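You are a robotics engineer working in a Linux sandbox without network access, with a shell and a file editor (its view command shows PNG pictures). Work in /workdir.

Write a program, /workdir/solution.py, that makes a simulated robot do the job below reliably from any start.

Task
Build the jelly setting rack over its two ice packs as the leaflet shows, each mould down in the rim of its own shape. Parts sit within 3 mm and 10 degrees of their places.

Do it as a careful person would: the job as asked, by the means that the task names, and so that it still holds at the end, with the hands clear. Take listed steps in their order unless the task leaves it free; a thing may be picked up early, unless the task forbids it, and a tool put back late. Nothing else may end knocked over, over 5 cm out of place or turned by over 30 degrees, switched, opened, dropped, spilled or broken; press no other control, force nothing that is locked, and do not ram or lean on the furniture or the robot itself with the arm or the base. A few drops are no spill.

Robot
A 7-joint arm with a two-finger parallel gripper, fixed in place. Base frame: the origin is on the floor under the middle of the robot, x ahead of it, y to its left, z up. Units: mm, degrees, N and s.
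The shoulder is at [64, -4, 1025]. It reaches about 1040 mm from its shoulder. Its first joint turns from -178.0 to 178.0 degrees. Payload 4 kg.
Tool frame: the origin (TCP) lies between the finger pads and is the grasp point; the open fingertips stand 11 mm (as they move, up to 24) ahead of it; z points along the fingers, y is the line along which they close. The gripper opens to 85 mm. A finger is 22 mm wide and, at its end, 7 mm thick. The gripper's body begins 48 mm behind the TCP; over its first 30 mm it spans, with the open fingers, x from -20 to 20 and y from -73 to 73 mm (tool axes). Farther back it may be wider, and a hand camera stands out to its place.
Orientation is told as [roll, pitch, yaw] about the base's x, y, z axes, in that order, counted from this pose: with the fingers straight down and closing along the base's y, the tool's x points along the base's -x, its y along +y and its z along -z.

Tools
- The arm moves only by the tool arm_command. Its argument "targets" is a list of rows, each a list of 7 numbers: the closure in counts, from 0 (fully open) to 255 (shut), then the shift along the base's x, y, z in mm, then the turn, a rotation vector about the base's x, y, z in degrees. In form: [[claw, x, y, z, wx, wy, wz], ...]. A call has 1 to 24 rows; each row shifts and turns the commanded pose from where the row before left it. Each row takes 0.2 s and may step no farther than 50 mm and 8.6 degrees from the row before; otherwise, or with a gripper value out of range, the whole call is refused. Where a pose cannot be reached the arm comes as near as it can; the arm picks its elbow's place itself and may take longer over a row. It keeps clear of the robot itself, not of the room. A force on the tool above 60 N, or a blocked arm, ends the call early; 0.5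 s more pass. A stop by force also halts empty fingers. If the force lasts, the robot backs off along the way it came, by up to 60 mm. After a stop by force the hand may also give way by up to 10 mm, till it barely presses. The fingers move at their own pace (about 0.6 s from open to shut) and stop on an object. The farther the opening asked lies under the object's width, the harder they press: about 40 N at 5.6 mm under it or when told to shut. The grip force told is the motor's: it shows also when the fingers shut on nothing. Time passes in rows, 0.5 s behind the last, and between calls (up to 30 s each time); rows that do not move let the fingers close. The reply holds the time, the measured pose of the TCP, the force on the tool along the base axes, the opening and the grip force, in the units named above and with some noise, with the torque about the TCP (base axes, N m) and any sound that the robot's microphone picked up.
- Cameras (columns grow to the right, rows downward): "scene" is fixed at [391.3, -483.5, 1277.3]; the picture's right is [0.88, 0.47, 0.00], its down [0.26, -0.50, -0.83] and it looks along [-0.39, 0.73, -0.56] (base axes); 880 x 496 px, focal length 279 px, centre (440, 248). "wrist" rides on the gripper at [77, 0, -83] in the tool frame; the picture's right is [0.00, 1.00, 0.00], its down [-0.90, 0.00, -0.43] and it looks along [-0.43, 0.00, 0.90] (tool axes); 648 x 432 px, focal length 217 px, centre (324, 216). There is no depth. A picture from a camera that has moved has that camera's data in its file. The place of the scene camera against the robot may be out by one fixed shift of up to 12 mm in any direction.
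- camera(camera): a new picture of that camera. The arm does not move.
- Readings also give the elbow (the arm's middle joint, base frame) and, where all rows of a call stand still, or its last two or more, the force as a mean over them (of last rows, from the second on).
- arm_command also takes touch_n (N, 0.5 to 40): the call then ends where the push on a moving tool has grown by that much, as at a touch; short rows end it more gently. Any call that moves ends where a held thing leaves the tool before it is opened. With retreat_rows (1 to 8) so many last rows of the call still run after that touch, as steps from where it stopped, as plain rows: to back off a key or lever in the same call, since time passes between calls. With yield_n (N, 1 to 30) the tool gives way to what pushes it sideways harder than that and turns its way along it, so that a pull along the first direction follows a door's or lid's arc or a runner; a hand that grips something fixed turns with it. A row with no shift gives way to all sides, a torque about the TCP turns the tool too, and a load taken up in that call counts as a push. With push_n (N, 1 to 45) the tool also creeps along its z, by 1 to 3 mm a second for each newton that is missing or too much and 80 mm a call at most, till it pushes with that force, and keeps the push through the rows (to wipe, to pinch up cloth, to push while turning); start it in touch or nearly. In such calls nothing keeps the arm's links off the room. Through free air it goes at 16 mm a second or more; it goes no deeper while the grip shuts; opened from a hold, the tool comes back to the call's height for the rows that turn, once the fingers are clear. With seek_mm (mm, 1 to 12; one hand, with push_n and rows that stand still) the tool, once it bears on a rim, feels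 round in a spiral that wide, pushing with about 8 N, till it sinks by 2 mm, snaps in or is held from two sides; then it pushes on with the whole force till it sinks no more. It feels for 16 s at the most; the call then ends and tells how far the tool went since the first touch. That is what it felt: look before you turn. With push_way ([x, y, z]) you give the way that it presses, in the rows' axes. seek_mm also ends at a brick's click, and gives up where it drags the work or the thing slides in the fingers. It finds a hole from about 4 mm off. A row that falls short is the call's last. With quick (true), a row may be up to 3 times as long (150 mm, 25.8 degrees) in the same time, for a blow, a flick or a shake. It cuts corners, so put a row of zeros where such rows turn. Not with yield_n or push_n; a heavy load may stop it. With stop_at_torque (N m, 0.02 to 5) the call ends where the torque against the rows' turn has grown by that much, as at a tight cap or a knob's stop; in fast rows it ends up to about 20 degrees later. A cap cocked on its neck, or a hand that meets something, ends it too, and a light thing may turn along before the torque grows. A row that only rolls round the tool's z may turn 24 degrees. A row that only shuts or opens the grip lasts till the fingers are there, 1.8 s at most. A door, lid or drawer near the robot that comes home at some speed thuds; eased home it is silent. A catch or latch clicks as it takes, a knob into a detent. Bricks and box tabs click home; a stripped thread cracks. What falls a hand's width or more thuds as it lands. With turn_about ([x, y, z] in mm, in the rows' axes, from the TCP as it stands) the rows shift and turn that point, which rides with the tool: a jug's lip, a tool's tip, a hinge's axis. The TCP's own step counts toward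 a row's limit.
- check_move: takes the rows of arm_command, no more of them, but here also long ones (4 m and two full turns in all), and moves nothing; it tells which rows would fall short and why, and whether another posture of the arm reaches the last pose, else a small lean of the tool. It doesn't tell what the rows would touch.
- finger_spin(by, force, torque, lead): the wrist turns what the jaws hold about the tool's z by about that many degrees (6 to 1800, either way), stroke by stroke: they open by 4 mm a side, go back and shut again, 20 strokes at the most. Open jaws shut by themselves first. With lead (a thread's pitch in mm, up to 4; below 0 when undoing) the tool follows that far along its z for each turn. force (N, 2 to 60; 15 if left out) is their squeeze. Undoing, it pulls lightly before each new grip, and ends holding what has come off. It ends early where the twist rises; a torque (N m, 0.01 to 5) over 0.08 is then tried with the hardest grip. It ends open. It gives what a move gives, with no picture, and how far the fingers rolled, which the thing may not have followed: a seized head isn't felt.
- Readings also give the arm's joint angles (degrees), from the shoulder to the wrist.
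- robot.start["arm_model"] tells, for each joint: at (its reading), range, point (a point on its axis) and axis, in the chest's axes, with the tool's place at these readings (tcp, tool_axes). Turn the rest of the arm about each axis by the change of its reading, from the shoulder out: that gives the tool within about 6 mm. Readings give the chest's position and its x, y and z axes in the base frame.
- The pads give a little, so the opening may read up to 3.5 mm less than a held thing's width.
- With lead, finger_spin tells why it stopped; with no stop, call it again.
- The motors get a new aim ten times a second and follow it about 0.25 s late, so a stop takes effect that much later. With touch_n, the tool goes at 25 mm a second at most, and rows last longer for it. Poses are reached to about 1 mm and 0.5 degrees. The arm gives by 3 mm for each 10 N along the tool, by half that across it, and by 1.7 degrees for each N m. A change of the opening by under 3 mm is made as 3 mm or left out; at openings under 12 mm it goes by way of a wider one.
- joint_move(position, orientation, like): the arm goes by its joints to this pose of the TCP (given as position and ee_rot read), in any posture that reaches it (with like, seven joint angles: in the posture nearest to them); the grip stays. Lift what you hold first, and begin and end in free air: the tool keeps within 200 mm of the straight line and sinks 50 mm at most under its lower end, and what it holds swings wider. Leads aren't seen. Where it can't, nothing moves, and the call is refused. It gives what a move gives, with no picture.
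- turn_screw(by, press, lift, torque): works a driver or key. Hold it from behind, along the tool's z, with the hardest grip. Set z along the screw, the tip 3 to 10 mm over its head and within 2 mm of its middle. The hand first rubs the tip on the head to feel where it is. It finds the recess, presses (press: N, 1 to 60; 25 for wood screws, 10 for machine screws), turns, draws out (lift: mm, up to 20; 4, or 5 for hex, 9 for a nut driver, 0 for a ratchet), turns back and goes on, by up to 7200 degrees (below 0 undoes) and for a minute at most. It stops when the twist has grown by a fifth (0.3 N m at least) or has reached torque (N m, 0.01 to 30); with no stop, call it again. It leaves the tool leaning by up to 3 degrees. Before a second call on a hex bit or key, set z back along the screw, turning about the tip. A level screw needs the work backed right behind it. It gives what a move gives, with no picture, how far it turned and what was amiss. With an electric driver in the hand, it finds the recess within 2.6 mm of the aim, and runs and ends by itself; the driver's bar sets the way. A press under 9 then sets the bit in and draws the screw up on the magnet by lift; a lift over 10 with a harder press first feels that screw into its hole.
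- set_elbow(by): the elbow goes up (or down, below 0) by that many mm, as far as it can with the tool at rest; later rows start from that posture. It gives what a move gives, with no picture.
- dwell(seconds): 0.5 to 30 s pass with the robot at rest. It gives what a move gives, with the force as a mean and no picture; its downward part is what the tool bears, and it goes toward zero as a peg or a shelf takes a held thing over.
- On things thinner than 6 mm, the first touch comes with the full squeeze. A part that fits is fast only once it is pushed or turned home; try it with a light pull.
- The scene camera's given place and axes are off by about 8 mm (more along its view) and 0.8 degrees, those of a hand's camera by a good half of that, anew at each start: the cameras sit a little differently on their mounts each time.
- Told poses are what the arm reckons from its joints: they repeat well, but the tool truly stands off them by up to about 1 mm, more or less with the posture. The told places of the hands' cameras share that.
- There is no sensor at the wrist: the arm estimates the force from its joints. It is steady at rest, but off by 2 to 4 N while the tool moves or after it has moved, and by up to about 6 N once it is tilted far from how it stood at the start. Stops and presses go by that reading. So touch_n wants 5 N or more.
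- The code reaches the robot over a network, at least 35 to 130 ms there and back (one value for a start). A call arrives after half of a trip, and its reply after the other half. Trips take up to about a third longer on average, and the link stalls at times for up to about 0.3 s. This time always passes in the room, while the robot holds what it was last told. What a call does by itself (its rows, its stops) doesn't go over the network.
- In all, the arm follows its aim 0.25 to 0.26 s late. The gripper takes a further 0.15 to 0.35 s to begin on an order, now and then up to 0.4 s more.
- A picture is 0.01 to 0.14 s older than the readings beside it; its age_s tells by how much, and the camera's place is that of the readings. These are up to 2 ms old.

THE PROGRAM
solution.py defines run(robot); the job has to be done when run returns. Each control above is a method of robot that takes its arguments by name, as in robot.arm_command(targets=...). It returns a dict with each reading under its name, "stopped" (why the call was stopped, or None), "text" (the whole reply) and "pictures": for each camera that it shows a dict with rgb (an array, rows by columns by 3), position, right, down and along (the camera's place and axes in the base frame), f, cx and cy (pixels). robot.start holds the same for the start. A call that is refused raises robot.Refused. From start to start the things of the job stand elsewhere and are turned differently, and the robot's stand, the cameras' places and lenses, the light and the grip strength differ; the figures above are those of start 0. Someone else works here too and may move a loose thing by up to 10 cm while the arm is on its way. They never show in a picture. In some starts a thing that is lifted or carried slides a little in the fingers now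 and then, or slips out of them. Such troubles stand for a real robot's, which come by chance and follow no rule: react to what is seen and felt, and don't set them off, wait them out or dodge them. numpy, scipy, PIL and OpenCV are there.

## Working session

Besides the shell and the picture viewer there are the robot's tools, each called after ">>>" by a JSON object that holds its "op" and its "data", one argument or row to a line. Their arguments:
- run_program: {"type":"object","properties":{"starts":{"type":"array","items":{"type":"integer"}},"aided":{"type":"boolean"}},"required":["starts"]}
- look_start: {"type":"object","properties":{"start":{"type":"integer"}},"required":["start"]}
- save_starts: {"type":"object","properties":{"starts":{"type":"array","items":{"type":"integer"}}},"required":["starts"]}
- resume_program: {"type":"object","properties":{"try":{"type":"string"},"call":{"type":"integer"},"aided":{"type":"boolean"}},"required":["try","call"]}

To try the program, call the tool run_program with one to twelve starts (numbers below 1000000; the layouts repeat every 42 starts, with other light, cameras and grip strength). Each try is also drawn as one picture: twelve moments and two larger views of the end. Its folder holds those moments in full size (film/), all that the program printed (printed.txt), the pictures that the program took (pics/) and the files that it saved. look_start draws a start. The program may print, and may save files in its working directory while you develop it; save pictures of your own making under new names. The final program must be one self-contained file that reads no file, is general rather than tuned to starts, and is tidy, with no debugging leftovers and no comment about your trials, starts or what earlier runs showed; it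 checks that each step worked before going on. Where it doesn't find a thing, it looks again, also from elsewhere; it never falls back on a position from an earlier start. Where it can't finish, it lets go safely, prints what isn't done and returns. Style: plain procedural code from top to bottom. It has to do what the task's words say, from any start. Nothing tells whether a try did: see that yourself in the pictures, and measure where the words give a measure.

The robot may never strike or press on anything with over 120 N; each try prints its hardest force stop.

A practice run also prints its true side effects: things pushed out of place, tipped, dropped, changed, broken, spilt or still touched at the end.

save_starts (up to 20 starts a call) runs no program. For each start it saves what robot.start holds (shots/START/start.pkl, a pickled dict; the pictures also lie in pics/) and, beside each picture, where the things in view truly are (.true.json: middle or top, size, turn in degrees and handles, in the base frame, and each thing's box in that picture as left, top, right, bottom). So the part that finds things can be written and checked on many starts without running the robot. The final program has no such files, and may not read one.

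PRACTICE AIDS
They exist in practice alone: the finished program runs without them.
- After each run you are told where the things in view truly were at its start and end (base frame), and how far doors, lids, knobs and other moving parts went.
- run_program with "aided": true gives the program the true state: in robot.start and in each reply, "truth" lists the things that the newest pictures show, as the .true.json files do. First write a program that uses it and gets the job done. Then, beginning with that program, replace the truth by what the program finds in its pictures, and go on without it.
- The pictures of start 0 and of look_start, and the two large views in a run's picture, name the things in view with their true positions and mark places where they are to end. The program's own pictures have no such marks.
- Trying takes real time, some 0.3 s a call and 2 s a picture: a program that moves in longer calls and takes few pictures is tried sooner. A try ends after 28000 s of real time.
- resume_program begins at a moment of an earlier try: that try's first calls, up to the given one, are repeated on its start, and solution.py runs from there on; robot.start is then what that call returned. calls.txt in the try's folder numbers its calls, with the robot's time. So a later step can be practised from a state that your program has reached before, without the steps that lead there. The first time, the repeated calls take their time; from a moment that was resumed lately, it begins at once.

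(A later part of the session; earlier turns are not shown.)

>>> {"op": "run_program", "data": {
  "starts": [26,27,28,29,30,31]
}}

```text
start 26: the program ran to its end; ended at 730 s after 455 calls; force stops 0; side effects: none; picture: runs/038_start26/film.png
truly, at the start (base frame, mm): ice pan middle [626.0, 255.0, 759.0], turned 96.0 degrees; flat ice pack middle [451.0, 374.0, 753.0], turned -91.0 degrees; flat ice pack middle [450.0, 298.0, 753.0], turned -91.0 degrees; mould deck middle [470.0, 595.0, 761.0], turned -86.0 degrees; deep heart mould middle [522.0, 27.0, 755.0], turned -92.0 degrees; deep heart mould middle [447.0, 29.0, 755.0], turned -92.0 degrees; deep star mould middle [443.0, -121.0, 755.0], turned -92.0 degrees; deep star mould middle [597.0, 24.0, 755.0], turned -92.0 degrees; deep leaf mould middle [592.0, -125.0, 755.0], turned -92.0 degrees; deep leaf mould middle [517.0, -123.0, 755.0], turned -92.0 degrees; mould deck middle [626.0, 606.0, 761.0], turned -86.0 degrees; deep square mould middle [669.0, -52.0, 755.0], turned -92.0 degrees; deep square mould middle [594.0, -50.0, 755.0], turned -92.0 degrees; deep triangle mould middle [448.0, -46.0, 755.0], turned -92.0 degrees; deep triangle mould middle [675.0, 23.0, 755.0], turned -92.0 degrees; deep hexagon mould middle [519.0, -48.0, 755.0], turned -92.0 degrees
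truly, at the end (base frame, mm): ice pan middle [626.0, 255.0, 759.0], turned 96.0 degrees; mould deck middle [627.0, 255.0, 786.0], turned -84.0 degrees; deep heart mould middle [596.0, 194.0, 783.0], turned 96.0 degrees; deep star mould middle [592.0, 253.0, 783.0], turned -47.0 degrees; deep leaf mould middle [584.0, 309.0, 783.0], turned -84.0 degrees; deep leaf mould middle [671.0, 201.0, 783.0], turned -84.0 degrees; mould deck middle [627.0, 255.0, 846.0], turned -84.0 degrees; deep square mould middle [596.0, 194.0, 843.0], turned -83.0 degrees; deep square mould middle [659.0, 317.0, 843.0], turned -84.0 degrees; deep triangle mould middle [592.0, 256.0, 843.0], turned -24.0 degrees; deep triangle mould middle [669.0, 260.0, 843.0], turned -84.0 degrees; deep hexagon mould middle [671.0, 202.0, 843.0], turned -84.0 degrees; deep hexagon mould middle [584.0, 310.0, 843.0], turned -84.0 degrees; rack leg middle [562.0, 347.0, 803.0], turned -85.0 degrees; rack leg middle [692.0, 163.0, 803.0], turned -84.0 degrees; rack leg middle [583.0, 152.0, 803.0], turned -85.0 degrees
The rack is built.

start 27: the program ran to its end; ended at 769 s after 480 calls; force stops 0; side effects: none; picture: runs/038_start27/film.png
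truly, at the start (base frame, mm): ice pan middle [567.0, 177.0, 759.0], turned -88.0 degrees; flat ice pack middle [397.0, 256.0, 753.0], turned -88.0 degrees; flat ice pack middle [399.0, 180.0, 753.0], turned -88.0 degrees; mould deck middle [417.0, 506.0, 761.0], turned -93.0 degrees; deep heart mould middle [467.0, -53.0, 755.0], turned -87.0 degrees; deep heart mould middle [392.0, -57.0, 755.0], turned -87.0 degrees; deep star mould middle [399.0, -207.0, 755.0], turned -87.0 degrees; deep star mould middle [542.0, -50.0, 755.0], turned -87.0 degrees; deep leaf mould middle [547.0, -200.0, 755.0], turned -87.0 degrees; deep leaf mould middle [472.0, -203.0, 755.0], turned -87.0 degrees; mould deck middle [573.0, 498.0, 761.0], turned -93.0 degrees; deep square mould middle [618.0, -122.0, 755.0], turned -87.0 degrees; deep square mould middle [543.0, -125.0, 755.0], turned -87.0 degrees; deep triangle mould middle [398.0, -131.0, 755.0], turned -87.0 degrees; deep triangle mould middle [619.0, -47.0, 755.0], turned -87.0 degrees; deep hexagon mould middle [468.0, -128.0, 755.0], turned -87.0 degrees
truly, at the end (base frame, mm): ice pan middle [567.0, 177.0, 759.0], turned -88.0 degrees; mould deck middle [567.0, 177.0, 786.0], turned -87.0 degrees; deep heart mould middle [533.0, 118.0, 783.0], turned 92.0 degrees; deep star mould middle [531.0, 176.0, 783.0], turned -51.0 degrees; deep leaf mould middle [528.0, 234.0, 783.0], turned -87.0 degrees; mould deck middle [566.0, 177.0, 846.0], turned -87.0 degrees; deep square mould middle [601.0, 237.0, 843.0], turned -87.0 degrees; deep square mould middle [532.0, 117.0, 843.0], turned -87.0 degrees; deep triangle mould middle [532.0, 179.0, 843.0], turned -28.0 degrees; deep triangle mould middle [609.0, 179.0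, 843.0], turned -88.0 degrees; deep hexagon mould middle [606.0, 121.0, 843.0], turned -87.0 degrees; deep hexagon mould middle [527.0, 234.0, 843.0], turned -87.0 degrees; rack leg middle [516.0, 77.0, 803.0], turned -82.0 degrees; rack leg middle [507.0, 272.0, 803.0], turned -86.0 degrees; rack leg middle [626.0, 82.0, 803.0], turned -86.0 degrees; rack leg middle [617.0, 277.0, 803.0], turned -86.0 degrees
The rack is built.

start 28: the program ran to its end; ended at 760 s after 472 calls; force stops 0; side effects: none; picture: runs/038_start28/film.png
truly, at the start (base frame, mm): ice pan middle [687.0, 208.0, 759.0], turned -86.0 degrees; flat ice pack middle [522.0, 321.0, 753.0], turned -94.0 degrees; flat ice pack middle [516.0, 246.0, 753.0], turned -94.0 degrees; mould deck middle [547.0, 543.0, 761.0], turned -91.0 degrees; deep heart mould middle [622.0, -18.0, 755.0], turned -90.0 degrees; deep heart mould middle [547.0, -19.0, 755.0], turned -90.0 degrees; deep star mould middle [548.0, -169.0, 755.0], turned -90.0 degrees; deep star mould middle [698.0, -18.0, 755.0], turned -90.0 degrees; deep leaf mould middle [697.0, -168.0, 755.0], turned -90.0 degrees; deep leaf mould middle [622.0, -168.0, 755.0], turned -90.0 degrees; mould deck middle [703.0, 540.0, 761.0], turned -91.0 degrees; deep square mould middle [771.0, -92.0, 755.0], turned -90.0 degrees; deep square mould middle [696.0, -93.0, 755.0], turned -90.0 degrees; deep triangle mould middle [551.0, -94.0, 755.0], turned -90.0 degrees; deep triangle mould middle [775.0, -17.0, 755.0], turned -90.0 degrees; deep hexagon mould middle [621.0, -93.0, 755.0], turned -90.0 degrees
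truly, at the end (base frame, mm): ice pan middle [687.0, 208.0, 759.0], turned -86.0 degrees; mould deck middle [688.0, 208.0, 786.0], turned -86.0 degrees; deep heart mould middle [655.0, 147.0, 783.0], turned 94.0 degrees; deep star mould middle [653.0, 206.0, 783.0], turned -50.0 degrees; deep leaf mould middle [647.0, 264.0, 783.0], turned -86.0 degrees; mould deck middle [689.0, 209.0, 846.0], turned -86.0 degrees; deep square mould middle [657.0, 148.0, 843.0], turned -86.0 degrees; deep square mould middle [722.0, 269.0, 843.0], turned -86.0 degrees; deep triangle mould middle [653.0, 210.0, 843.0], turned -26.0 degrees; deep triangle mould middle [731.0, 211.0, 843.0], turned -86.0 degrees; deep hexagon mould middle [648.0, 265.0, 843.0], turned -86.0 degrees; deep hexagon mould middle [730.0, 153.0, 843.0], turned -86.0 degrees; rack leg middle [750.0, 115.0, 803.0], turned -90.0 degrees; rack leg middle [627.0, 302.0, 803.0], turned -90.0 degrees; rack leg middle [737.0, 310.0, 803.0], turned -90.0 degrees; rack leg middle [640.0, 107.0, 803.0], turned -90.0 degrees
The rack is built.

start 29: the program ran to its end; ended at 741 s after 456 calls; force stops 0; side effects: none; picture: runs/038_start29/film.png
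truly, at the start (base frame, mm): ice pan middle [608.0, 306.0, 759.0], turned -75.0 degrees; flat ice pack middle [430.0, 408.0, 753.0], turned -90.0 degrees; flat ice pack middle [430.0, 332.0, 753.0], turned -90.0 degrees; mould deck middle [452.0, 631.0, 761.0], turned -96.0 degrees; deep heart mould middle [527.0, 89.0, 755.0], turned -89.0 degrees; deep heart mould middle [452.0, 88.0, 755.0], turned -89.0 degrees; deep star mould middle [456.0, -63.0, 755.0], turned -89.0 degrees; deep star mould middle [603.0, 91.0, 755.0], turned -89.0 degrees; deep leaf mould middle [604.0, -59.0, 755.0], turned -89.0 degrees; deep leaf mould middle [529.0, -61.0, 755.0], turned -89.0 degrees; mould deck middle [607.0, 615.0, 761.0], turned -96.0 degrees; deep square mould middle [678.0, 17.0, 755.0], turned -89.0 degrees; deep square mould middle [603.0, 16.0, 755.0], turned -89.0 degrees; deep triangle mould middle [457.0, 13.0, 755.0], turned -89.0 degrees; deep triangle mould middle [680.0, 92.0, 755.0], turned -89.0 degrees; deep hexagon mould middle [528.0, 14.0, 755.0], turned -89.0 degrees
truly, at the end (base frame, mm): ice pan middle [608.0, 306.0, 759.0], turned -75.0 degrees; mould deck middle [608.0, 305.0, 786.0], turned -75.0 degrees; deep heart mould middle [587.0, 240.0, 783.0], turned 106.0 degrees; deep star mould middle [574.0, 296.0, 783.0], turned -111.0 degrees; deep leaf mould middle [558.0, 352.0, 783.0], turned -75.0 degrees; mould deck middle [607.0, 305.0, 846.0], turned -75.0 degrees; deep square mould middle [587.0, 240.0, 843.0], turned -75.0 degrees; deep square mould middle [629.0, 371.0, 843.0], turned -75.0 degrees; deep triangle mould middle [575.0, 293.0, 843.0], turned -135.0 degrees; deep triangle mould middle [648.0, 316.0, 843.0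], turned -74.0 degrees; deep hexagon mould middle [558.0, 352.0, 843.0], turned -75.0 degrees; deep hexagon mould middle [658.0, 259.0, 843.0], turned -75.0 degrees; rack leg middle [580.0, 196.0, 803.0], turned -105.0 degrees; rack leg middle [636.0, 414.0, 803.0], turned -75.0 degrees; rack leg middle [530.0, 386.0, 803.0], turned -59.0 degrees; rack leg middle [686.0, 225.0, 803.0], turned -75.0 degrees
The rack is built.

start 30: the program ran to its end; ended at 742 s after 460 calls; force stops 0; side effects: none; picture: runs/038_start30/film.png
truly, at the start (base frame, mm): ice pan middle [620.0, 261.0, 759.0], turned -102.0 degrees; flat ice pack middle [434.0, 365.0, 753.0], turned -88.0 degrees; flat ice pack middle [437.0, 289.0, 753.0], turned -88.0 degrees; mould deck middle [457.0, 608.0, 761.0], turned -93.0 degrees; deep heart mould middle [517.0, 36.0, 755.0], turned -91.0 degrees; deep heart mould middle [442.0, 37.0, 755.0], turned -91.0 degrees; deep star mould middle [440.0, -113.0, 755.0], turned -91.0 degrees; deep star mould middle [593.0, 34.0, 755.0], turned -91.0 degrees; deep leaf mould middle [588.0, -116.0, 755.0], turned -91.0 degrees; deep leaf mould middle [513.0, -114.0, 755.0], turned -91.0 degrees; mould deck middle [613.0, 601.0, 761.0], turned -93.0 degrees; deep square mould middle [664.0, -42.0, 755.0], turned -91.0 degrees; deep square mould middle [589.0, -41.0, 755.0], turned -91.0 degrees; deep triangle mould middle [444.0, -38.0, 755.0], turned -91.0 degrees; deep triangle mould middle [670.0, 33.0, 755.0], turned -91.0 degrees; deep hexagon mould middle [514.0, -39.0, 755.0], turned -91.0 degrees
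truly, at the end (base frame, mm): ice pan middle [621.0, 322.0, 759.0], turned -101.0 degrees; mould deck middle [622.0, 322.0, 786.0], turned -100.0 degrees; mould deck middle [622.0, 322.0, 846.0], turned -101.0 degrees; deep square mould middle [669.0, 372.0, 843.0], turned -101.0 degrees; deep square mould middle [575.0, 272.0, 843.0], turned -101.0 degrees; deep triangle mould middle [588.0, 332.0, 843.0], turned -41.0 degrees; deep triangle mould middle [663.0, 314.0, 843.0], turned -101.0 degrees; deep hexagon mould middle [597.0, 385.0, 843.0], turned -101.0 degrees; deep hexagon mould middle [647.0, 258.0, 843.0], turned -101.0 degrees; rack leg middle [658.0, 215.0, 803.0], turned -99.0 degrees; rack leg middle [550.0, 235.0, 803.0], turned -99.0 degrees; rack leg middle [694.0, 408.0, 803.0], turned -99.0 degrees; rack leg middle [586.0, 429.0, 803.0], turned -98.0 degrees; ice tray middle [438.0, 278.0, 748.0], turned -88.0 degrees; leaflet middle [867.0, 269.0, 873.0], turned -84.0 degrees; shapes tray middle [552.0, -40.0, 748.0], turned -91.0 degrees
The rack is built.

start 31: the program ran to its end; ended at 735 s after 454 calls; force stops 0; side effects: none; picture: runs/038_start31/film.png
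truly, at the start (base frame, mm): ice pan middle [549.0, 321.0, 759.0], turned -89.0 degrees; flat ice pack middle [394.0, 411.0, 753.0], turned -96.0 degrees; flat ice pack middle [387.0, 335.0, 753.0], turned -96.0 degrees; mould deck middle [417.0, 640.0, 761.0], turned -81.0 degrees; deep heart mould middle [486.0, 105.0, 755.0], turned -91.0 degrees; deep heart mould middle [411.0, 106.0, 755.0], turned -91.0 degrees; deep star mould middle [410.0, -44.0, 755.0], turned -91.0 degrees; deep star mould middle [562.0, 104.0, 755.0], turned -91.0 degrees; deep leaf mould middle [559.0, -45.0, 755.0], turned -91.0 degrees; deep leaf mould middle [484.0, -45.0, 755.0], turned -91.0 degrees; mould deck middle [571.0, 665.0, 761.0], turned -81.0 degrees; deep square mould middle [634.0, 29.0, 755.0], turned -91.0 degrees; deep square mould middle [559.0, 30.0, 755.0], turned -91.0 degrees; deep triangle mould middle [414.0, 31.0, 755.0], turned -91.0 degrees; deep triangle mould middle [640.0, 104.0, 755.0], turned -91.0 degrees; deep hexagon mould middle [484.0, 30.0, 755.0], turned -91.0 degrees
truly, at the end (base frame, mm): ice pan middle [549.0, 321.0, 759.0], turned -89.0 degrees; mould deck middle [549.0, 322.0, 786.0], turned -89.0 degrees; deep heart mould middle [512.0, 262.0, 783.0], turned 91.0 degrees; deep star mould middle [513.0, 321.0, 783.0], turned -53.0 degrees; deep leaf mould middle [511.0, 380.0, 783.0], turned -89.0 degrees; mould deck middle [550.0, 322.0, 846.0], turned -89.0 degrees; deep square mould middle [586.0, 380.0, 843.0], turned -89.0 degrees; deep square mould middle [514.0, 263.0, 843.0], turned -89.0 degrees; deep triangle mould middle [514.0, 325.0, 843.0], turned -29.0 degrees; deep triangle mould middle [592.0, 323.0, 843.0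], turned -89.0 degrees; deep hexagon mould middle [588.0, 264.0, 843.0], turned -89.0 degrees; deep hexagon mould middle [512.0, 379.0, 843.0], turned -89.0 degrees; rack leg middle [605.0, 224.0, 803.0], turned -95.0 degrees; rack leg middle [603.0, 421.0, 803.0], turned -95.0 degrees; rack leg middle [493.0, 419.0, 803.0], turned -95.0 degrees; rack leg middle [495.0, 223.0, 803.0], turned -95.0 degrees
The rack is built.
```

View /workdir/runs/038_start30/film.png

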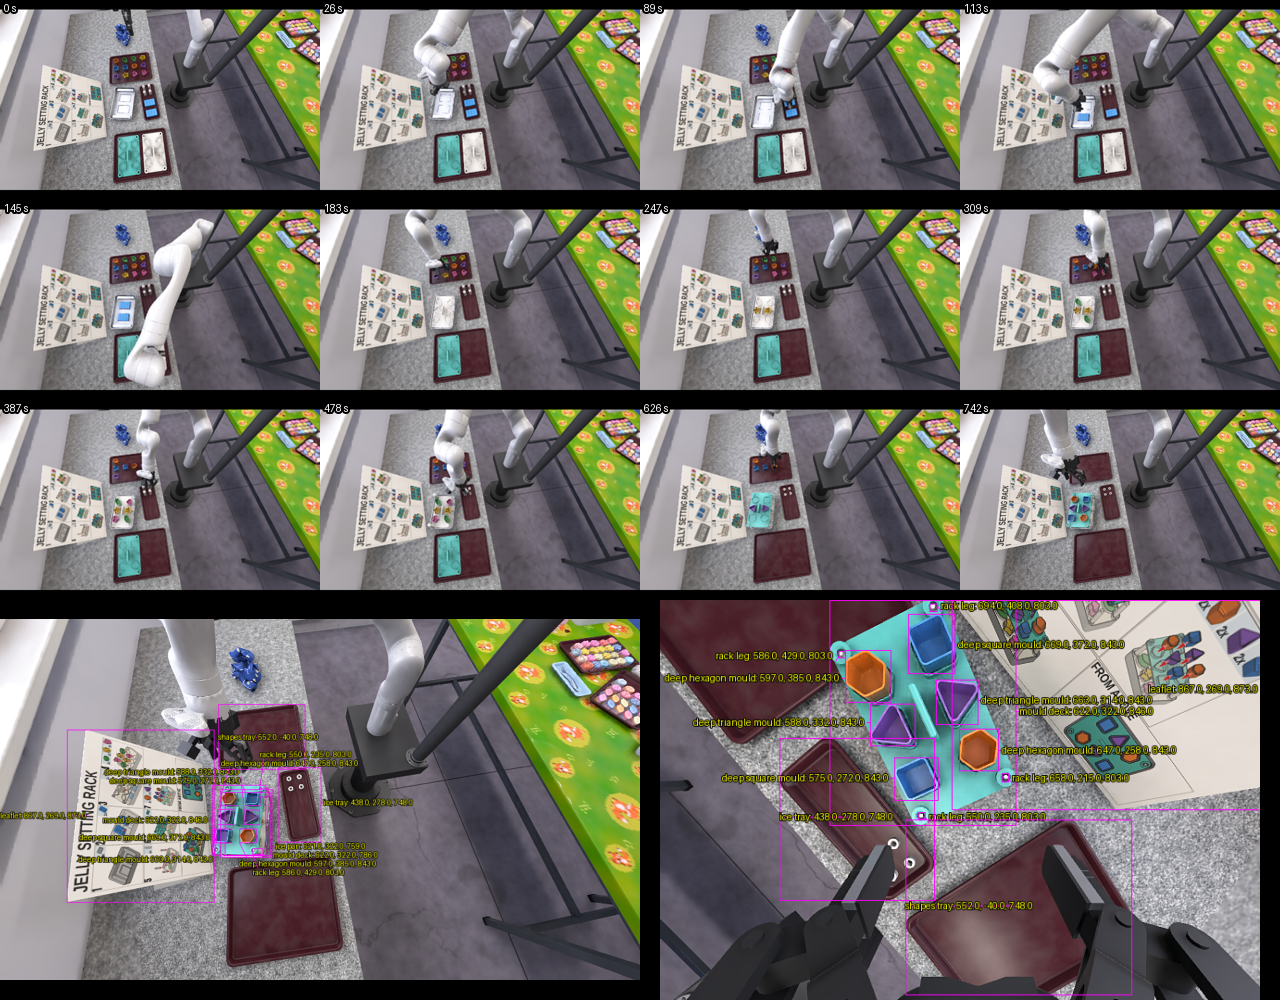

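```bash
cd /workdir; ls runs/038_start30 runs/038_start30/film; cat runs/038_start30/printed.txt; grep -c . runs/038_start30/calls.txt; sed -n 20,45p runs/038_start30/calls.txt | cut -c1-200
```

```text
runs/038_start30:
calls.txt
film
film.png
pics
printed.txt
solution.py

runs/038_start30/film:
00_0s.png
01_26s.png
02_89s.png
03_113s.png
04_145s.png
05_183s.png
06_247s.png
07_309s.png
08_387s.png
09_478s.png
10_626s.png
11_742s.png
The rack is built.
460
20 39.8 s camera
21 42.9 s arm_command
22 43.7 s arm_command
23 43.8 s camera
24 48.1 s arm_command
25 49.0 s arm_command
26 49.0 s camera
27 83.1 s arm_command
28 84.0 s arm_command
29 84.0 s camera
30 85.6 s arm_command
31 86.4 s arm_command
32 87.2 s arm_command
33 89.4 s arm_command
34 91.1 s arm_command
35 92.7 s arm_command
36 95.2 s arm_command
37 96.8 s arm_command
38 96.8 s camera
39 100.3 s arm_command
40 102.1 s arm_command
41 102.2 s camera
42 104.3 s arm_command
43 105.1 s arm_command
44 106.9 s arm_command
45 108.1 s arm_command
```

>>> {"op": "run_program", "data": {
  "starts": [32,33,34,35,36,37]
}}

```text
start 32: the program ran to its end; ended at 767 s after 489 calls; force stops 0; side effects: none; picture: runs/039_start32/film.png
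truly, at the start (base frame, mm): ice pan middle [618.0, 245.0, 759.0], turned -88.0 degrees; flat ice pack middle [416.0, 360.0, 753.0], turned -88.0 degrees; flat ice pack middle [420.0, 284.0, 753.0], turned -88.0 degrees; mould deck middle [466.0, 604.0, 761.0], turned -94.0 degrees; deep heart mould middle [536.0, 44.0, 755.0], turned -89.0 degrees; deep heart mould middle [461.0, 43.0, 755.0], turned -89.0 degrees; deep star mould middle [463.0, -107.0, 755.0], turned -89.0 degrees; deep star mould middle [611.0, 45.0, 755.0], turned -89.0 degrees; deep leaf mould middle [611.0, -104.0, 755.0], turned -89.0 degrees; deep leaf mould middle [536.0, -106.0, 755.0], turned -89.0 degrees; mould deck middle [622.0, 593.0, 761.0], turned -94.0 degrees; deep square mould middle [685.0, -28.0, 755.0], turned -89.0 degrees; deep square mould middle [610.0, -29.0, 755.0], turned -89.0 degrees; deep triangle mould middle [465.0, -31.0, 755.0], turned -89.0 degrees; deep triangle mould middle [689.0, 47.0, 755.0], turned -89.0 degrees; deep hexagon mould middle [535.0, -31.0, 755.0], turned -89.0 degrees
truly, at the end (base frame, mm): ice pan middle [618.0, 245.0, 759.0], turned -88.0 degrees; mould deck middle [619.0, 245.0, 786.0], turned -88.0 degrees; deep heart mould middle [584.0, 186.0, 783.0], turned 92.0 degrees; deep star mould middle [584.0, 245.0, 783.0], turned -52.0 degrees; deep leaf mould middle [580.0, 302.0, 783.0], turned -88.0 degrees; deep leaf mould middle [658.0, 188.0, 783.0], turned -88.0 degrees; mould deck middle [619.0, 244.0, 846.0], turned -88.0 degrees; deep square mould middle [584.0, 185.0, 843.0], turned -88.0 degrees; deep square mould middle [654.0, 303.0, 843.0], turned -88.0 degrees; deep triangle mould middle [583.0, 246.0, 843.0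], turned -29.0 degrees; deep triangle mould middle [660.0, 246.0, 843.0], turned -88.0 degrees; deep hexagon mould middle [659.0, 187.0, 843.0], turned -88.0 degrees; deep hexagon mould middle [580.0, 301.0, 843.0], turned -87.0 degrees; rack leg middle [568.0, 144.0, 803.0], turned -85.0 degrees; rack leg middle [677.0, 149.0, 803.0], turned -85.0 degrees; rack leg middle [561.0, 340.0, 803.0], turned -86.0 degrees
The rack is built.

start 33: the program ran to its end; ended at 750 s after 459 calls; force stops 0; side effects: none; picture: runs/039_start33/film.png
truly, at the start (base frame, mm): ice pan middle [568.0, 337.0, 759.0], turned -95.0 degrees; flat ice pack middle [387.0, 420.0, 753.0], turned -88.0 degrees; flat ice pack middle [390.0, 344.0, 753.0], turned -88.0 degrees; mould deck middle [422.0, 637.0, 761.0], turned -85.0 degrees; deep heart mould middle [486.0, 80.0, 755.0], turned -89.0 degrees; deep heart mould middle [411.0, 79.0, 755.0], turned -89.0 degrees; deep star mould middle [414.0, -71.0, 755.0], turned -89.0 degrees; deep star mould middle [561.0, 81.0, 755.0], turned -89.0 degrees; deep leaf mould middle [562.0, -69.0, 755.0], turned -89.0 degrees; deep leaf mould middle [487.0, -70.0, 755.0], turned -89.0 degrees; mould deck middle [578.0, 651.0, 761.0], turned -85.0 degrees; deep square mould middle [636.0, 8.0, 755.0], turned -89.0 degrees; deep square mould middle [561.0, 6.0, 755.0], turned -89.0 degrees; deep triangle mould middle [415.0, 4.0, 755.0], turned -89.0 degrees; deep triangle mould middle [639.0, 83.0, 755.0], turned -89.0 degrees; deep hexagon mould middle [486.0, 5.0, 755.0], turned -89.0 degrees
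truly, at the end (base frame, mm): ice pan middle [568.0, 337.0, 759.0], turned -95.0 degrees; mould deck middle [567.0, 337.0, 786.0], turned -95.0 degrees; deep heart mould middle [525.0, 282.0, 783.0], turned 85.0 degrees; deep star mould middle [532.0, 341.0, 783.0], turned -59.0 degrees; deep leaf mould middle [600.0, 276.0, 783.0], turned -94.0 degrees; deep leaf mould middle [536.0, 398.0, 783.0], turned -95.0 degrees; mould deck middle [567.0, 337.0, 846.0], turned -95.0 degrees; deep square mould middle [527.0, 282.0, 843.0], turned -95.0 degrees; deep square mould middle [610.0, 391.0, 843.0], turned -95.0 degrees; deep triangle mould middle [534.0, 344.0, 843.0], turned -35.0 degrees; deep triangle mould middle [609.0, 333.0, 843.0], turned -93.0 degrees; deep hexagon mould middle [536.0, 399.0, 843.0], turned -95.0 degrees; deep hexagon mould middle [599.0, 276.0, 843.0], turned -95.0 degrees; rack leg middle [504.0, 244.0, 803.0], turned -93.0 degrees; rack leg middle [614.0, 234.0, 803.0], turned -93.0 degrees; rack leg middle [521.0, 439.0, 803.0], turned -92.0 degrees
The rack is built.

start 34: the program ran to its end; ended at 758 s after 463 calls; force stops 0; side effects: none; picture: runs/039_start34/film.png
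truly, at the start (base frame, mm): ice pan middle [731.0, 263.0, 759.0], turned -85.0 degrees; flat ice pack middle [533.0, 361.0, 753.0], turned -88.0 degrees; flat ice pack middle [537.0, 285.0, 753.0], turned -88.0 degrees; mould deck middle [581.0, 579.0, 761.0], turned -93.0 degrees; deep heart mould middle [626.0, 1.0, 755.0], turned -89.0 degrees; deep heart mould middle [551.0, 0.0, 755.0], turned -89.0 degrees; deep star mould middle [553.0, -150.0, 755.0], turned -89.0 degrees; deep star mould middle [701.0, 2.0, 755.0], turned -89.0 degrees; deep leaf mould middle [701.0, -148.0, 755.0], turned -89.0 degrees; deep leaf mould middle [626.0, -149.0, 755.0], turned -89.0 degrees; mould deck middle [737.0, 572.0, 761.0], turned -93.0 degrees; deep square mould middle [775.0, -72.0, 755.0], turned -89.0 degrees; deep square mould middle [700.0, -73.0, 755.0], turned -89.0 degrees; deep triangle mould middle [555.0, -75.0, 755.0], turned -89.0 degrees; deep triangle mould middle [779.0, 3.0, 755.0], turned -89.0 degrees; deep hexagon mould middle [625.0, -74.0, 755.0], turned -89.0 degrees
truly, at the end (base frame, mm): ice pan middle [731.0, 263.0, 759.0], turned -85.0 degrees; mould deck middle [732.0, 264.0, 786.0], turned -85.0 degrees; deep heart mould middle [700.0, 203.0, 783.0], turned 95.0 degrees; deep star mould middle [697.0, 260.0, 783.0], turned -121.0 degrees; deep leaf mould middle [691.0, 318.0, 783.0], turned -84.0 degrees; deep leaf mould middle [775.0, 209.0, 783.0], turned -84.0 degrees; mould deck middle [732.0, 264.0, 846.0], turned -85.0 degrees; deep square mould middle [763.0, 324.0, 843.0], turned -85.0 degrees; deep square mould middle [702.0, 203.0, 843.0], turned -85.0 degrees; deep triangle mould middle [698.0, 264.0, 843.0], turned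 -25.0 degrees; deep triangle mould middle [774.0, 268.0, 843.0], turned -84.0 degrees; deep hexagon mould middle [690.0, 318.0, 843.0], turned -84.0 degrees; deep hexagon mould middle [775.0, 210.0, 843.0], turned -84.0 degrees; rack leg middle [778.0, 367.0, 803.0], turned -113.0 degrees; rack leg middle [668.0, 356.0, 803.0], turned -82.0 degrees; rack leg middle [687.0, 161.0, 803.0], turned -82.0 degrees
The rack is built.

start 35: the program ran to its end; ended at 761 s after 477 calls; force stops 0; side effects: none; picture: runs/039_start35/film.png
truly, at the start (base frame, mm): ice pan middle [674.0, 364.0, 759.0], turned -70.0 degrees; flat ice pack middle [480.0, 458.0, 753.0], turned -90.0 degrees; flat ice pack middle [480.0, 382.0, 753.0], turned -90.0 degrees; mould deck middle [513.0, 703.0, 761.0], turned -83.0 degrees; deep heart mould middle [586.0, 137.0, 755.0], turned -94.0 degrees; deep heart mould middle [511.0, 141.0, 755.0], turned -94.0 degrees; deep star mould middle [502.0, -9.0, 755.0], turned -94.0 degrees; deep star mould middle [661.0, 132.0, 755.0], turned -94.0 degrees; deep leaf mould middle [650.0, -18.0, 755.0], turned -94.0 degrees; deep leaf mould middle [575.0, -13.0, 755.0], turned -94.0 degrees; mould deck middle [668.0, 723.0, 761.0], turned -83.0 degrees; deep square mould middle [729.0, 53.0, 755.0], turned -94.0 degrees; deep square mould middle [654.0, 57.0, 755.0], turned -94.0 degrees; deep triangle mould middle [509.0, 66.0, 755.0], turned -94.0 degrees; deep triangle mould middle [738.0, 127.0, 755.0], turned -94.0 degrees; deep hexagon mould middle [580.0, 62.0, 755.0], turned -94.0 degrees
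truly, at the end (base frame, mm): ice pan middle [675.0, 364.0, 759.0], turned -70.0 degrees; mould deck middle [675.0, 363.0, 786.0], turned -70.0 degrees; deep heart mould middle [660.0, 295.0, 783.0], turned 110.0 degrees; deep star mould middle [643.0, 350.0, 783.0], turned -106.0 degrees; deep leaf mould middle [621.0, 405.0, 783.0], turned -69.0 degrees; mould deck middle [674.0, 362.0, 846.0], turned -70.0 degrees; deep square mould middle [661.0, 295.0, 843.0], turned -70.0 degrees; deep square mould middle [689.0, 428.0, 843.0], turned -160.0 degrees; deep triangle mould middle [644.0, 346.0, 843.0], turned -130.0 degrees; deep triangle mould middle [714.0, 376.0, 843.0], turned -70.0 degrees; deep hexagon mould middle [729.0, 320.0, 843.0], turned -130.0 degrees; deep hexagon mould middle [620.0, 403.0, 843.0], turned -10.0 degrees; rack leg middle [693.0, 474.0, 803.0], turned -40.0 degrees; rack leg middle [657.0, 252.0, 803.0], turned -98.0 degrees; rack leg middle [589.0, 436.0, 803.0], turned -100.0 degrees; rack leg middle [760.0, 290.0, 803.0], turned -99.0 degrees
The rack is built.

start 36: the program ran to its end; ended at 750 s after 468 calls; force stops 0; side effects: none; picture: runs/039_start36/film.png
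truly, at the start (base frame, mm): ice pan middle [566.0, 232.0, 759.0], turned -108.0 degrees; flat ice pack middle [368.0, 308.0, 753.0], turned -88.0 degrees; flat ice pack middle [371.0, 232.0, 753.0], turned -88.0 degrees; mould deck middle [428.0, 546.0, 761.0], turned -80.0 degrees; deep heart mould middle [472.0, -36.0, 755.0], turned -90.0 degrees; deep heart mould middle [397.0, -35.0, 755.0], turned -90.0 degrees; deep star mould middle [396.0, -185.0, 755.0], turned -90.0 degrees; deep star mould middle [548.0, -36.0, 755.0], turned -90.0 degrees; deep leaf mould middle [545.0, -186.0, 755.0], turned -90.0 degrees; deep leaf mould middle [470.0, -186.0, 755.0], turned -90.0 degrees; mould deck middle [581.0, 573.0, 761.0], turned -80.0 degrees; deep square mould middle [620.0, -112.0, 755.0], turned -90.0 degrees; deep square mould middle [545.0, -111.0, 755.0], turned -90.0 degrees; deep triangle mould middle [400.0, -110.0, 755.0], turned -90.0 degrees; deep triangle mould middle [625.0, -37.0, 755.0], turned -90.0 degrees; deep hexagon mould middle [470.0, -111.0, 755.0], turned -90.0 degrees
truly, at the end (base frame, mm): ice pan middle [566.0, 232.0, 759.0], turned -108.0 degrees; mould deck middle [566.0, 232.0, 786.0], turned -108.0 degrees; deep heart mould middle [513.0, 189.0, 783.0], turned 72.0 degrees; deep star mould middle [533.0, 244.0, 783.0], turned -71.0 degrees; deep leaf mould middle [548.0, 299.0, 783.0], turned -108.0 degrees; mould deck middle [566.0, 233.0, 846.0], turned -107.0 degrees; deep square mould middle [619.0, 277.0, 843.0], turned -107.0 degrees; deep square mould middle [514.0, 189.0, 843.0], turned -107.0 degrees; deep triangle mould middle [535.0, 247.0, 843.0], turned -47.0 degrees; deep triangle mould middle [605.0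, 220.0, 843.0], turned -107.0 degrees; deep hexagon mould middle [548.0, 300.0, 843.0], turned -107.0 degrees; deep hexagon mould middle [584.0, 166.0, 843.0], turned -107.0 degrees; rack leg middle [589.0, 123.0, 803.0], turned -76.0 degrees; rack leg middle [543.0, 343.0, 803.0], turned -76.0 degrees; rack leg middle [483.0, 155.0, 803.0], turned -76.0 degrees; rack leg middle [648.0, 309.0, 803.0], turned -75.0 degrees
The rack is built.

start 37: the program ran to its end; ended at 698 s after 453 calls; force stops 0; side effects: none; picture: runs/039_start37/film.png
truly, at the start (base frame, mm): ice pan middle [611.0, 311.0, 759.0], turned -71.0 degrees; flat ice pack middle [428.0, 407.0, 753.0], turned -91.0 degrees; flat ice pack middle [426.0, 331.0, 753.0], turned -91.0 degrees; mould deck middle [460.0, 629.0, 761.0], turned -90.0 degrees; deep heart mould middle [519.0, 90.0, 755.0], turned -91.0 degrees; deep heart mould middle [444.0, 91.0, 755.0], turned -91.0 degrees; deep star mould middle [441.0, -59.0, 755.0], turned -91.0 degrees; deep star mould middle [594.0, 88.0, 755.0], turned -91.0 degrees; deep leaf mould middle [589.0, -62.0, 755.0], turned -91.0 degrees; deep leaf mould middle [514.0, -60.0, 755.0], turned -91.0 degrees; mould deck middle [616.0, 629.0, 761.0], turned -90.0 degrees; deep square mould middle [666.0, 11.0, 755.0], turned -91.0 degrees; deep square mould middle [591.0, 13.0, 755.0], turned -91.0 degrees; deep triangle mould middle [445.0, 16.0, 755.0], turned -91.0 degrees; deep triangle mould middle [672.0, 86.0, 755.0], turned -91.0 degrees; deep hexagon mould middle [516.0, 15.0, 755.0], turned -91.0 degrees
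truly, at the end (base frame, mm): ice pan middle [611.0, 311.0, 759.0], turned -71.0 degrees; mould deck middle [611.0, 311.0, 786.0], turned -71.0 degrees; deep heart mould middle [595.0, 244.0, 783.0], turned 109.0 degrees; deep star mould middle [578.0, 298.0, 783.0], turned -107.0 degrees; deep leaf mould middle [558.0, 354.0, 783.0], turned -71.0 degrees; mould deck middle [610.0, 311.0, 846.0], turned -71.0 degrees; deep square mould middle [595.0, 245.0, 843.0], turned -72.0 degrees; deep square mould middle [628.0, 379.0, 843.0], turned -71.0 degrees; deep triangle mould middle [579.0, 296.0, 843.0], turned -131.0 degrees; deep triangle mould middle [650.0, 325.0, 843.0], turned -71.0 degrees; deep hexagon mould middle [664.0, 268.0, 843.0], turned -71.0 degrees; deep hexagon mould middle [557.0, 354.0, 843.0], turned -71.0 degrees; rack leg middle [631.0, 421.0, 803.0], turned -102.0 degrees; rack leg middle [591.0, 201.0, 803.0], turned -102.0 degrees; rack leg middle [527.0, 386.0, 803.0], turned -102.0 degrees; rack leg middle [695.0, 236.0, 803.0], turned -102.0 degrees
The rack is built.
```

>>> {"op": "run_program", "data": {
  "starts": [38,39,40,41]
}}

```text
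start 38: the program ran to its end; ended at 726 s after 473 calls; force stops 0; side effects: none; picture: runs/040_start38/film.png
truly, at the start (base frame, mm): ice pan middle [636.0, 368.0, 759.0], turned -97.0 degrees; flat ice pack middle [449.0, 457.0, 753.0], turned -89.0 degrees; flat ice pack middle [451.0, 381.0, 753.0], turned -89.0 degrees; mould deck middle [477.0, 669.0, 761.0], turned -83.0 degrees; deep heart mould middle [516.0, 149.0, 755.0], turned -90.0 degrees; deep heart mould middle [441.0, 149.0, 755.0], turned -90.0 degrees; deep star mould middle [441.0, -1.0, 755.0], turned -90.0 degrees; deep star mould middle [591.0, 149.0, 755.0], turned -90.0 degrees; deep leaf mould middle [590.0, 0.0, 755.0], turned -90.0 degrees; deep leaf mould middle [515.0, -1.0, 755.0], turned -90.0 degrees; mould deck middle [632.0, 687.0, 761.0], turned -83.0 degrees; deep square mould middle [664.0, 75.0, 755.0], turned -90.0 degrees; deep square mould middle [589.0, 75.0, 755.0], turned -90.0 degrees; deep triangle mould middle [444.0, 74.0, 755.0], turned -90.0 degrees; deep triangle mould middle [669.0, 150.0, 755.0], turned -90.0 degrees; deep hexagon mould middle [514.0, 74.0, 755.0], turned -90.0 degrees
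truly, at the end (base frame, mm): ice pan middle [636.0, 368.0, 759.0], turned -97.0 degrees; mould deck middle [637.0, 368.0, 786.0], turned -97.0 degrees; deep heart mould middle [593.0, 315.0, 783.0], turned 83.0 degrees; deep star mould middle [601.0, 373.0, 783.0], turned -61.0 degrees; deep leaf mould middle [607.0, 430.0, 783.0], turned -97.0 degrees; mould deck middle [636.0, 367.0, 846.0], turned -97.0 degrees; deep square mould middle [594.0, 314.0, 843.0], turned -97.0 degrees; deep square mould middle [680.0, 421.0, 843.0], turned -96.0 degrees; deep triangle mould middle [678.0, 363.0, 843.0], turned -96.0 degrees; deep triangle mould middle [602.0, 376.0, 843.0], turned -37.0 degrees; deep hexagon mould middle [607.0, 430.0, 843.0], turned -97.0 degrees; deep hexagon mould middle [666.0, 306.0, 843.0], turned -97.0 degrees; rack leg middle [594.0, 471.0, 803.0], turned -96.0 degrees; rack leg middle [570.0, 277.0, 803.0], turned -96.0 degrees; rack leg middle [703.0, 458.0, 803.0], turned -95.0 degrees; rack leg middle [679.0, 263.0, 803.0], turned -95.0 degrees
The rack is built.

start 39: the program ran to its end; ended at 748 s after 470 calls; force stops 0; side effects: none; picture: runs/040_start39/film.png
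truly, at the start (base frame, mm): ice pan middle [731.0, 270.0, 759.0], turned 80.0 degrees; flat ice pack middle [526.0, 358.0, 753.0], turned -90.0 degrees; flat ice pack middle [526.0, 282.0, 753.0], turned -90.0 degrees; mould deck middle [550.0, 602.0, 761.0], turned -92.0 degrees; deep heart mould middle [623.0, 22.0, 755.0], turned -90.0 degrees; deep heart mould middle [548.0, 22.0, 755.0], turned -90.0 degrees; deep star mould middle [549.0, -129.0, 755.0], turned -90.0 degrees; deep star mould middle [699.0, 21.0, 755.0], turned -90.0 degrees; deep leaf mould middle [697.0, -128.0, 755.0], turned -90.0 degrees; deep leaf mould middle [622.0, -128.0, 755.0], turned -90.0 degrees; mould deck middle [706.0, 596.0, 761.0], turned -92.0 degrees; deep square mould middle [772.0, -53.0, 755.0], turned -90.0 degrees; deep square mould middle [697.0, -53.0, 755.0], turned -90.0 degrees; deep triangle mould middle [551.0, -53.0, 755.0], turned -90.0 degrees; deep triangle mould middle [776.0, 22.0, 755.0], turned -90.0 degrees; deep hexagon mould middle [622.0, -53.0, 755.0], turned -90.0 degrees
truly, at the end (base frame, mm): ice pan middle [731.0, 270.0, 759.0], turned 80.0 degrees; mould deck middle [731.0, 271.0, 786.0], turned -100.0 degrees; deep heart mould middle [684.0, 221.0, 783.0], turned 80.0 degrees; deep star mould middle [697.0, 278.0, 783.0], turned -64.0 degrees; deep leaf mould middle [705.0, 335.0, 783.0], turned 82.0 degrees; mould deck middle [730.0, 271.0, 846.0], turned -100.0 degrees; deep square mould middle [778.0, 322.0, 843.0], turned -100.0 degrees; deep square mould middle [684.0, 221.0, 843.0], turned -100.0 degrees; deep triangle mould middle [771.0, 264.0, 843.0], turned -100.0 degrees; deep triangle mould middle [697.0, 281.0,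 843.0], turned -40.0 degrees; deep hexagon mould middle [757.0, 207.0, 843.0], turned -100.0 degrees; deep hexagon mould middle [705.0, 335.0, 843.0], turned -100.0 degrees; rack leg middle [694.0, 377.0, 803.0], turned -100.0 degrees; rack leg middle [659.0, 184.0, 803.0], turned -100.0 degrees; rack leg middle [803.0, 358.0, 803.0], turned -100.0 degrees; rack leg middle [767.0, 165.0, 803.0], turned -100.0 degrees
The rack is built.

start 40: the program ran to its end; ended at 726 s after 458 calls; force stops 0; side effects: none; picture: runs/040_start40/film.png
truly, at the start (base frame, mm): ice pan middle [700.0, 233.0, 759.0], turned -85.0 degrees; flat ice pack middle [530.0, 308.0, 753.0], turned -90.0 degrees; flat ice pack middle [530.0, 232.0, 753.0], turned -90.0 degrees; mould deck middle [546.0, 521.0, 761.0], turned -88.0 degrees; deep heart mould middle [637.0, -5.0, 755.0], turned -93.0 degrees; deep heart mould middle [562.0, -1.0, 755.0], turned -93.0 degrees; deep star mould middle [555.0, -151.0, 755.0], turned -93.0 degrees; deep star mould middle [712.0, -8.0, 755.0], turned -93.0 degrees; deep leaf mould middle [703.0, -158.0, 755.0], turned -93.0 degrees; deep leaf mould middle [629.0, -154.0, 755.0], turned -93.0 degrees; mould deck middle [702.0, 527.0, 761.0], turned -88.0 degrees; deep square mould middle [782.0, -86.0, 755.0], turned -93.0 degrees; deep square mould middle [707.0, -83.0, 755.0], turned -93.0 degrees; deep triangle mould middle [561.0, -76.0, 755.0], turned -93.0 degrees; deep triangle mould middle [790.0, -12.0, 755.0], turned -93.0 degrees; deep hexagon mould middle [632.0, -80.0, 755.0], turned -93.0 degrees
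truly, at the end (base frame, mm): ice pan middle [700.0, 233.0, 759.0], turned -85.0 degrees; mould deck middle [700.0, 233.0, 786.0], turned -85.0 degrees; deep heart mould middle [668.0, 172.0, 783.0], turned 95.0 degrees; deep star mould middle [664.0, 230.0, 783.0], turned -49.0 degrees; deep leaf mould middle [658.0, 288.0, 783.0], turned -85.0 degrees; mould deck middle [700.0, 233.0, 846.0], turned -85.0 degrees; deep square mould middle [668.0, 172.0, 843.0], turned -85.0 degrees; deep square mould middle [732.0, 294.0, 843.0], turned -85.0 degrees; deep triangle mould middle [665.0, 233.0, 843.0], turned -25.0 degrees; deep triangle mould middle [742.0, 236.0, 843.0], turned -85.0 degrees; deep hexagon mould middle [742.0, 177.0, 843.0], turned -145.0 degrees; deep hexagon mould middle [658.0, 288.0, 843.0], turned -85.0 degrees; rack leg middle [764.0, 140.0, 803.0], turned -84.0 degrees; rack leg middle [654.0, 130.0, 803.0], turned -85.0 degrees; rack leg middle [746.0, 335.0, 803.0], turned -85.0 degrees; rack leg middle [637.0, 325.0, 803.0], turned -85.0 degrees
The rack is built.

start 41: the program ran to its end; ended at 708 s after 450 calls; force stops 0; side effects: none; picture: runs/040_start41/film.png
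truly, at the start (base frame, mm): ice pan middle [670.0, 265.0, 759.0], turned -68.0 degrees; flat ice pack middle [480.0, 358.0, 753.0], turned -90.0 degrees; flat ice pack middle [480.0, 282.0, 753.0], turned -90.0 degrees; mould deck middle [526.0, 595.0, 761.0], turned -93.0 degrees; deep heart mould middle [585.0, 44.0, 755.0], turned -92.0 degrees; deep heart mould middle [510.0, 47.0, 755.0], turned -92.0 degrees; deep star mould middle [505.0, -103.0, 755.0], turned -92.0 degrees; deep star mould middle [661.0, 41.0, 755.0], turned -92.0 degrees; deep leaf mould middle [653.0, -108.0, 755.0], turned -92.0 degrees; deep leaf mould middle [578.0, -105.0, 755.0], turned -92.0 degrees; mould deck middle [682.0, 588.0, 761.0], turned -93.0 degrees; deep square mould middle [731.0, -37.0, 755.0], turned -92.0 degrees; deep square mould middle [656.0, -34.0, 755.0], turned -92.0 degrees; deep triangle mould middle [510.0, -28.0, 755.0], turned -92.0 degrees; deep triangle mould middle [738.0, 38.0, 755.0], turned -92.0 degrees; deep hexagon mould middle [581.0, -30.0, 755.0], turned -92.0 degrees
truly, at the end (base frame, mm): ice pan middle [670.0, 265.0, 759.0], turned -68.0 degrees; mould deck middle [670.0, 265.0, 786.0], turned -68.0 degrees; mould deck middle [669.0, 265.0, 846.0], turned -68.0 degrees; deep square mould middle [657.0, 197.0, 843.0], turned -68.0 degrees; deep square mould middle [682.0, 333.0, 843.0], turned -67.0 degrees; deep triangle mould middle [640.0, 248.0, 843.0], turned -127.0 degrees; deep triangle mould middle [708.0, 281.0, 843.0], turned -67.0 degrees; deep hexagon mould middle [613.0, 305.0, 843.0], turned -67.0 degrees; deep hexagon mould middle [725.0, 225.0, 843.0], turned -67.0 degrees; rack leg middle [582.0, 334.0, 803.0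], turned -98.0 degrees; rack leg middle [757.0, 195.0, 803.0], turned -97.0 degrees; rack leg middle [656.0, 153.0, 803.0], turned -98.0 degrees; rack leg middle [684.0, 376.0, 803.0], turned -68.0 degrees; ice tray middle [480.0, 270.0, 748.0], turned -90.0 degrees; shapes tray middle [618.0, -32.0, 748.0], turned -92.0 degrees; leaflet middle [910.0, 262.0, 873.0], turned -89.0 degrees
The rack is built.
```

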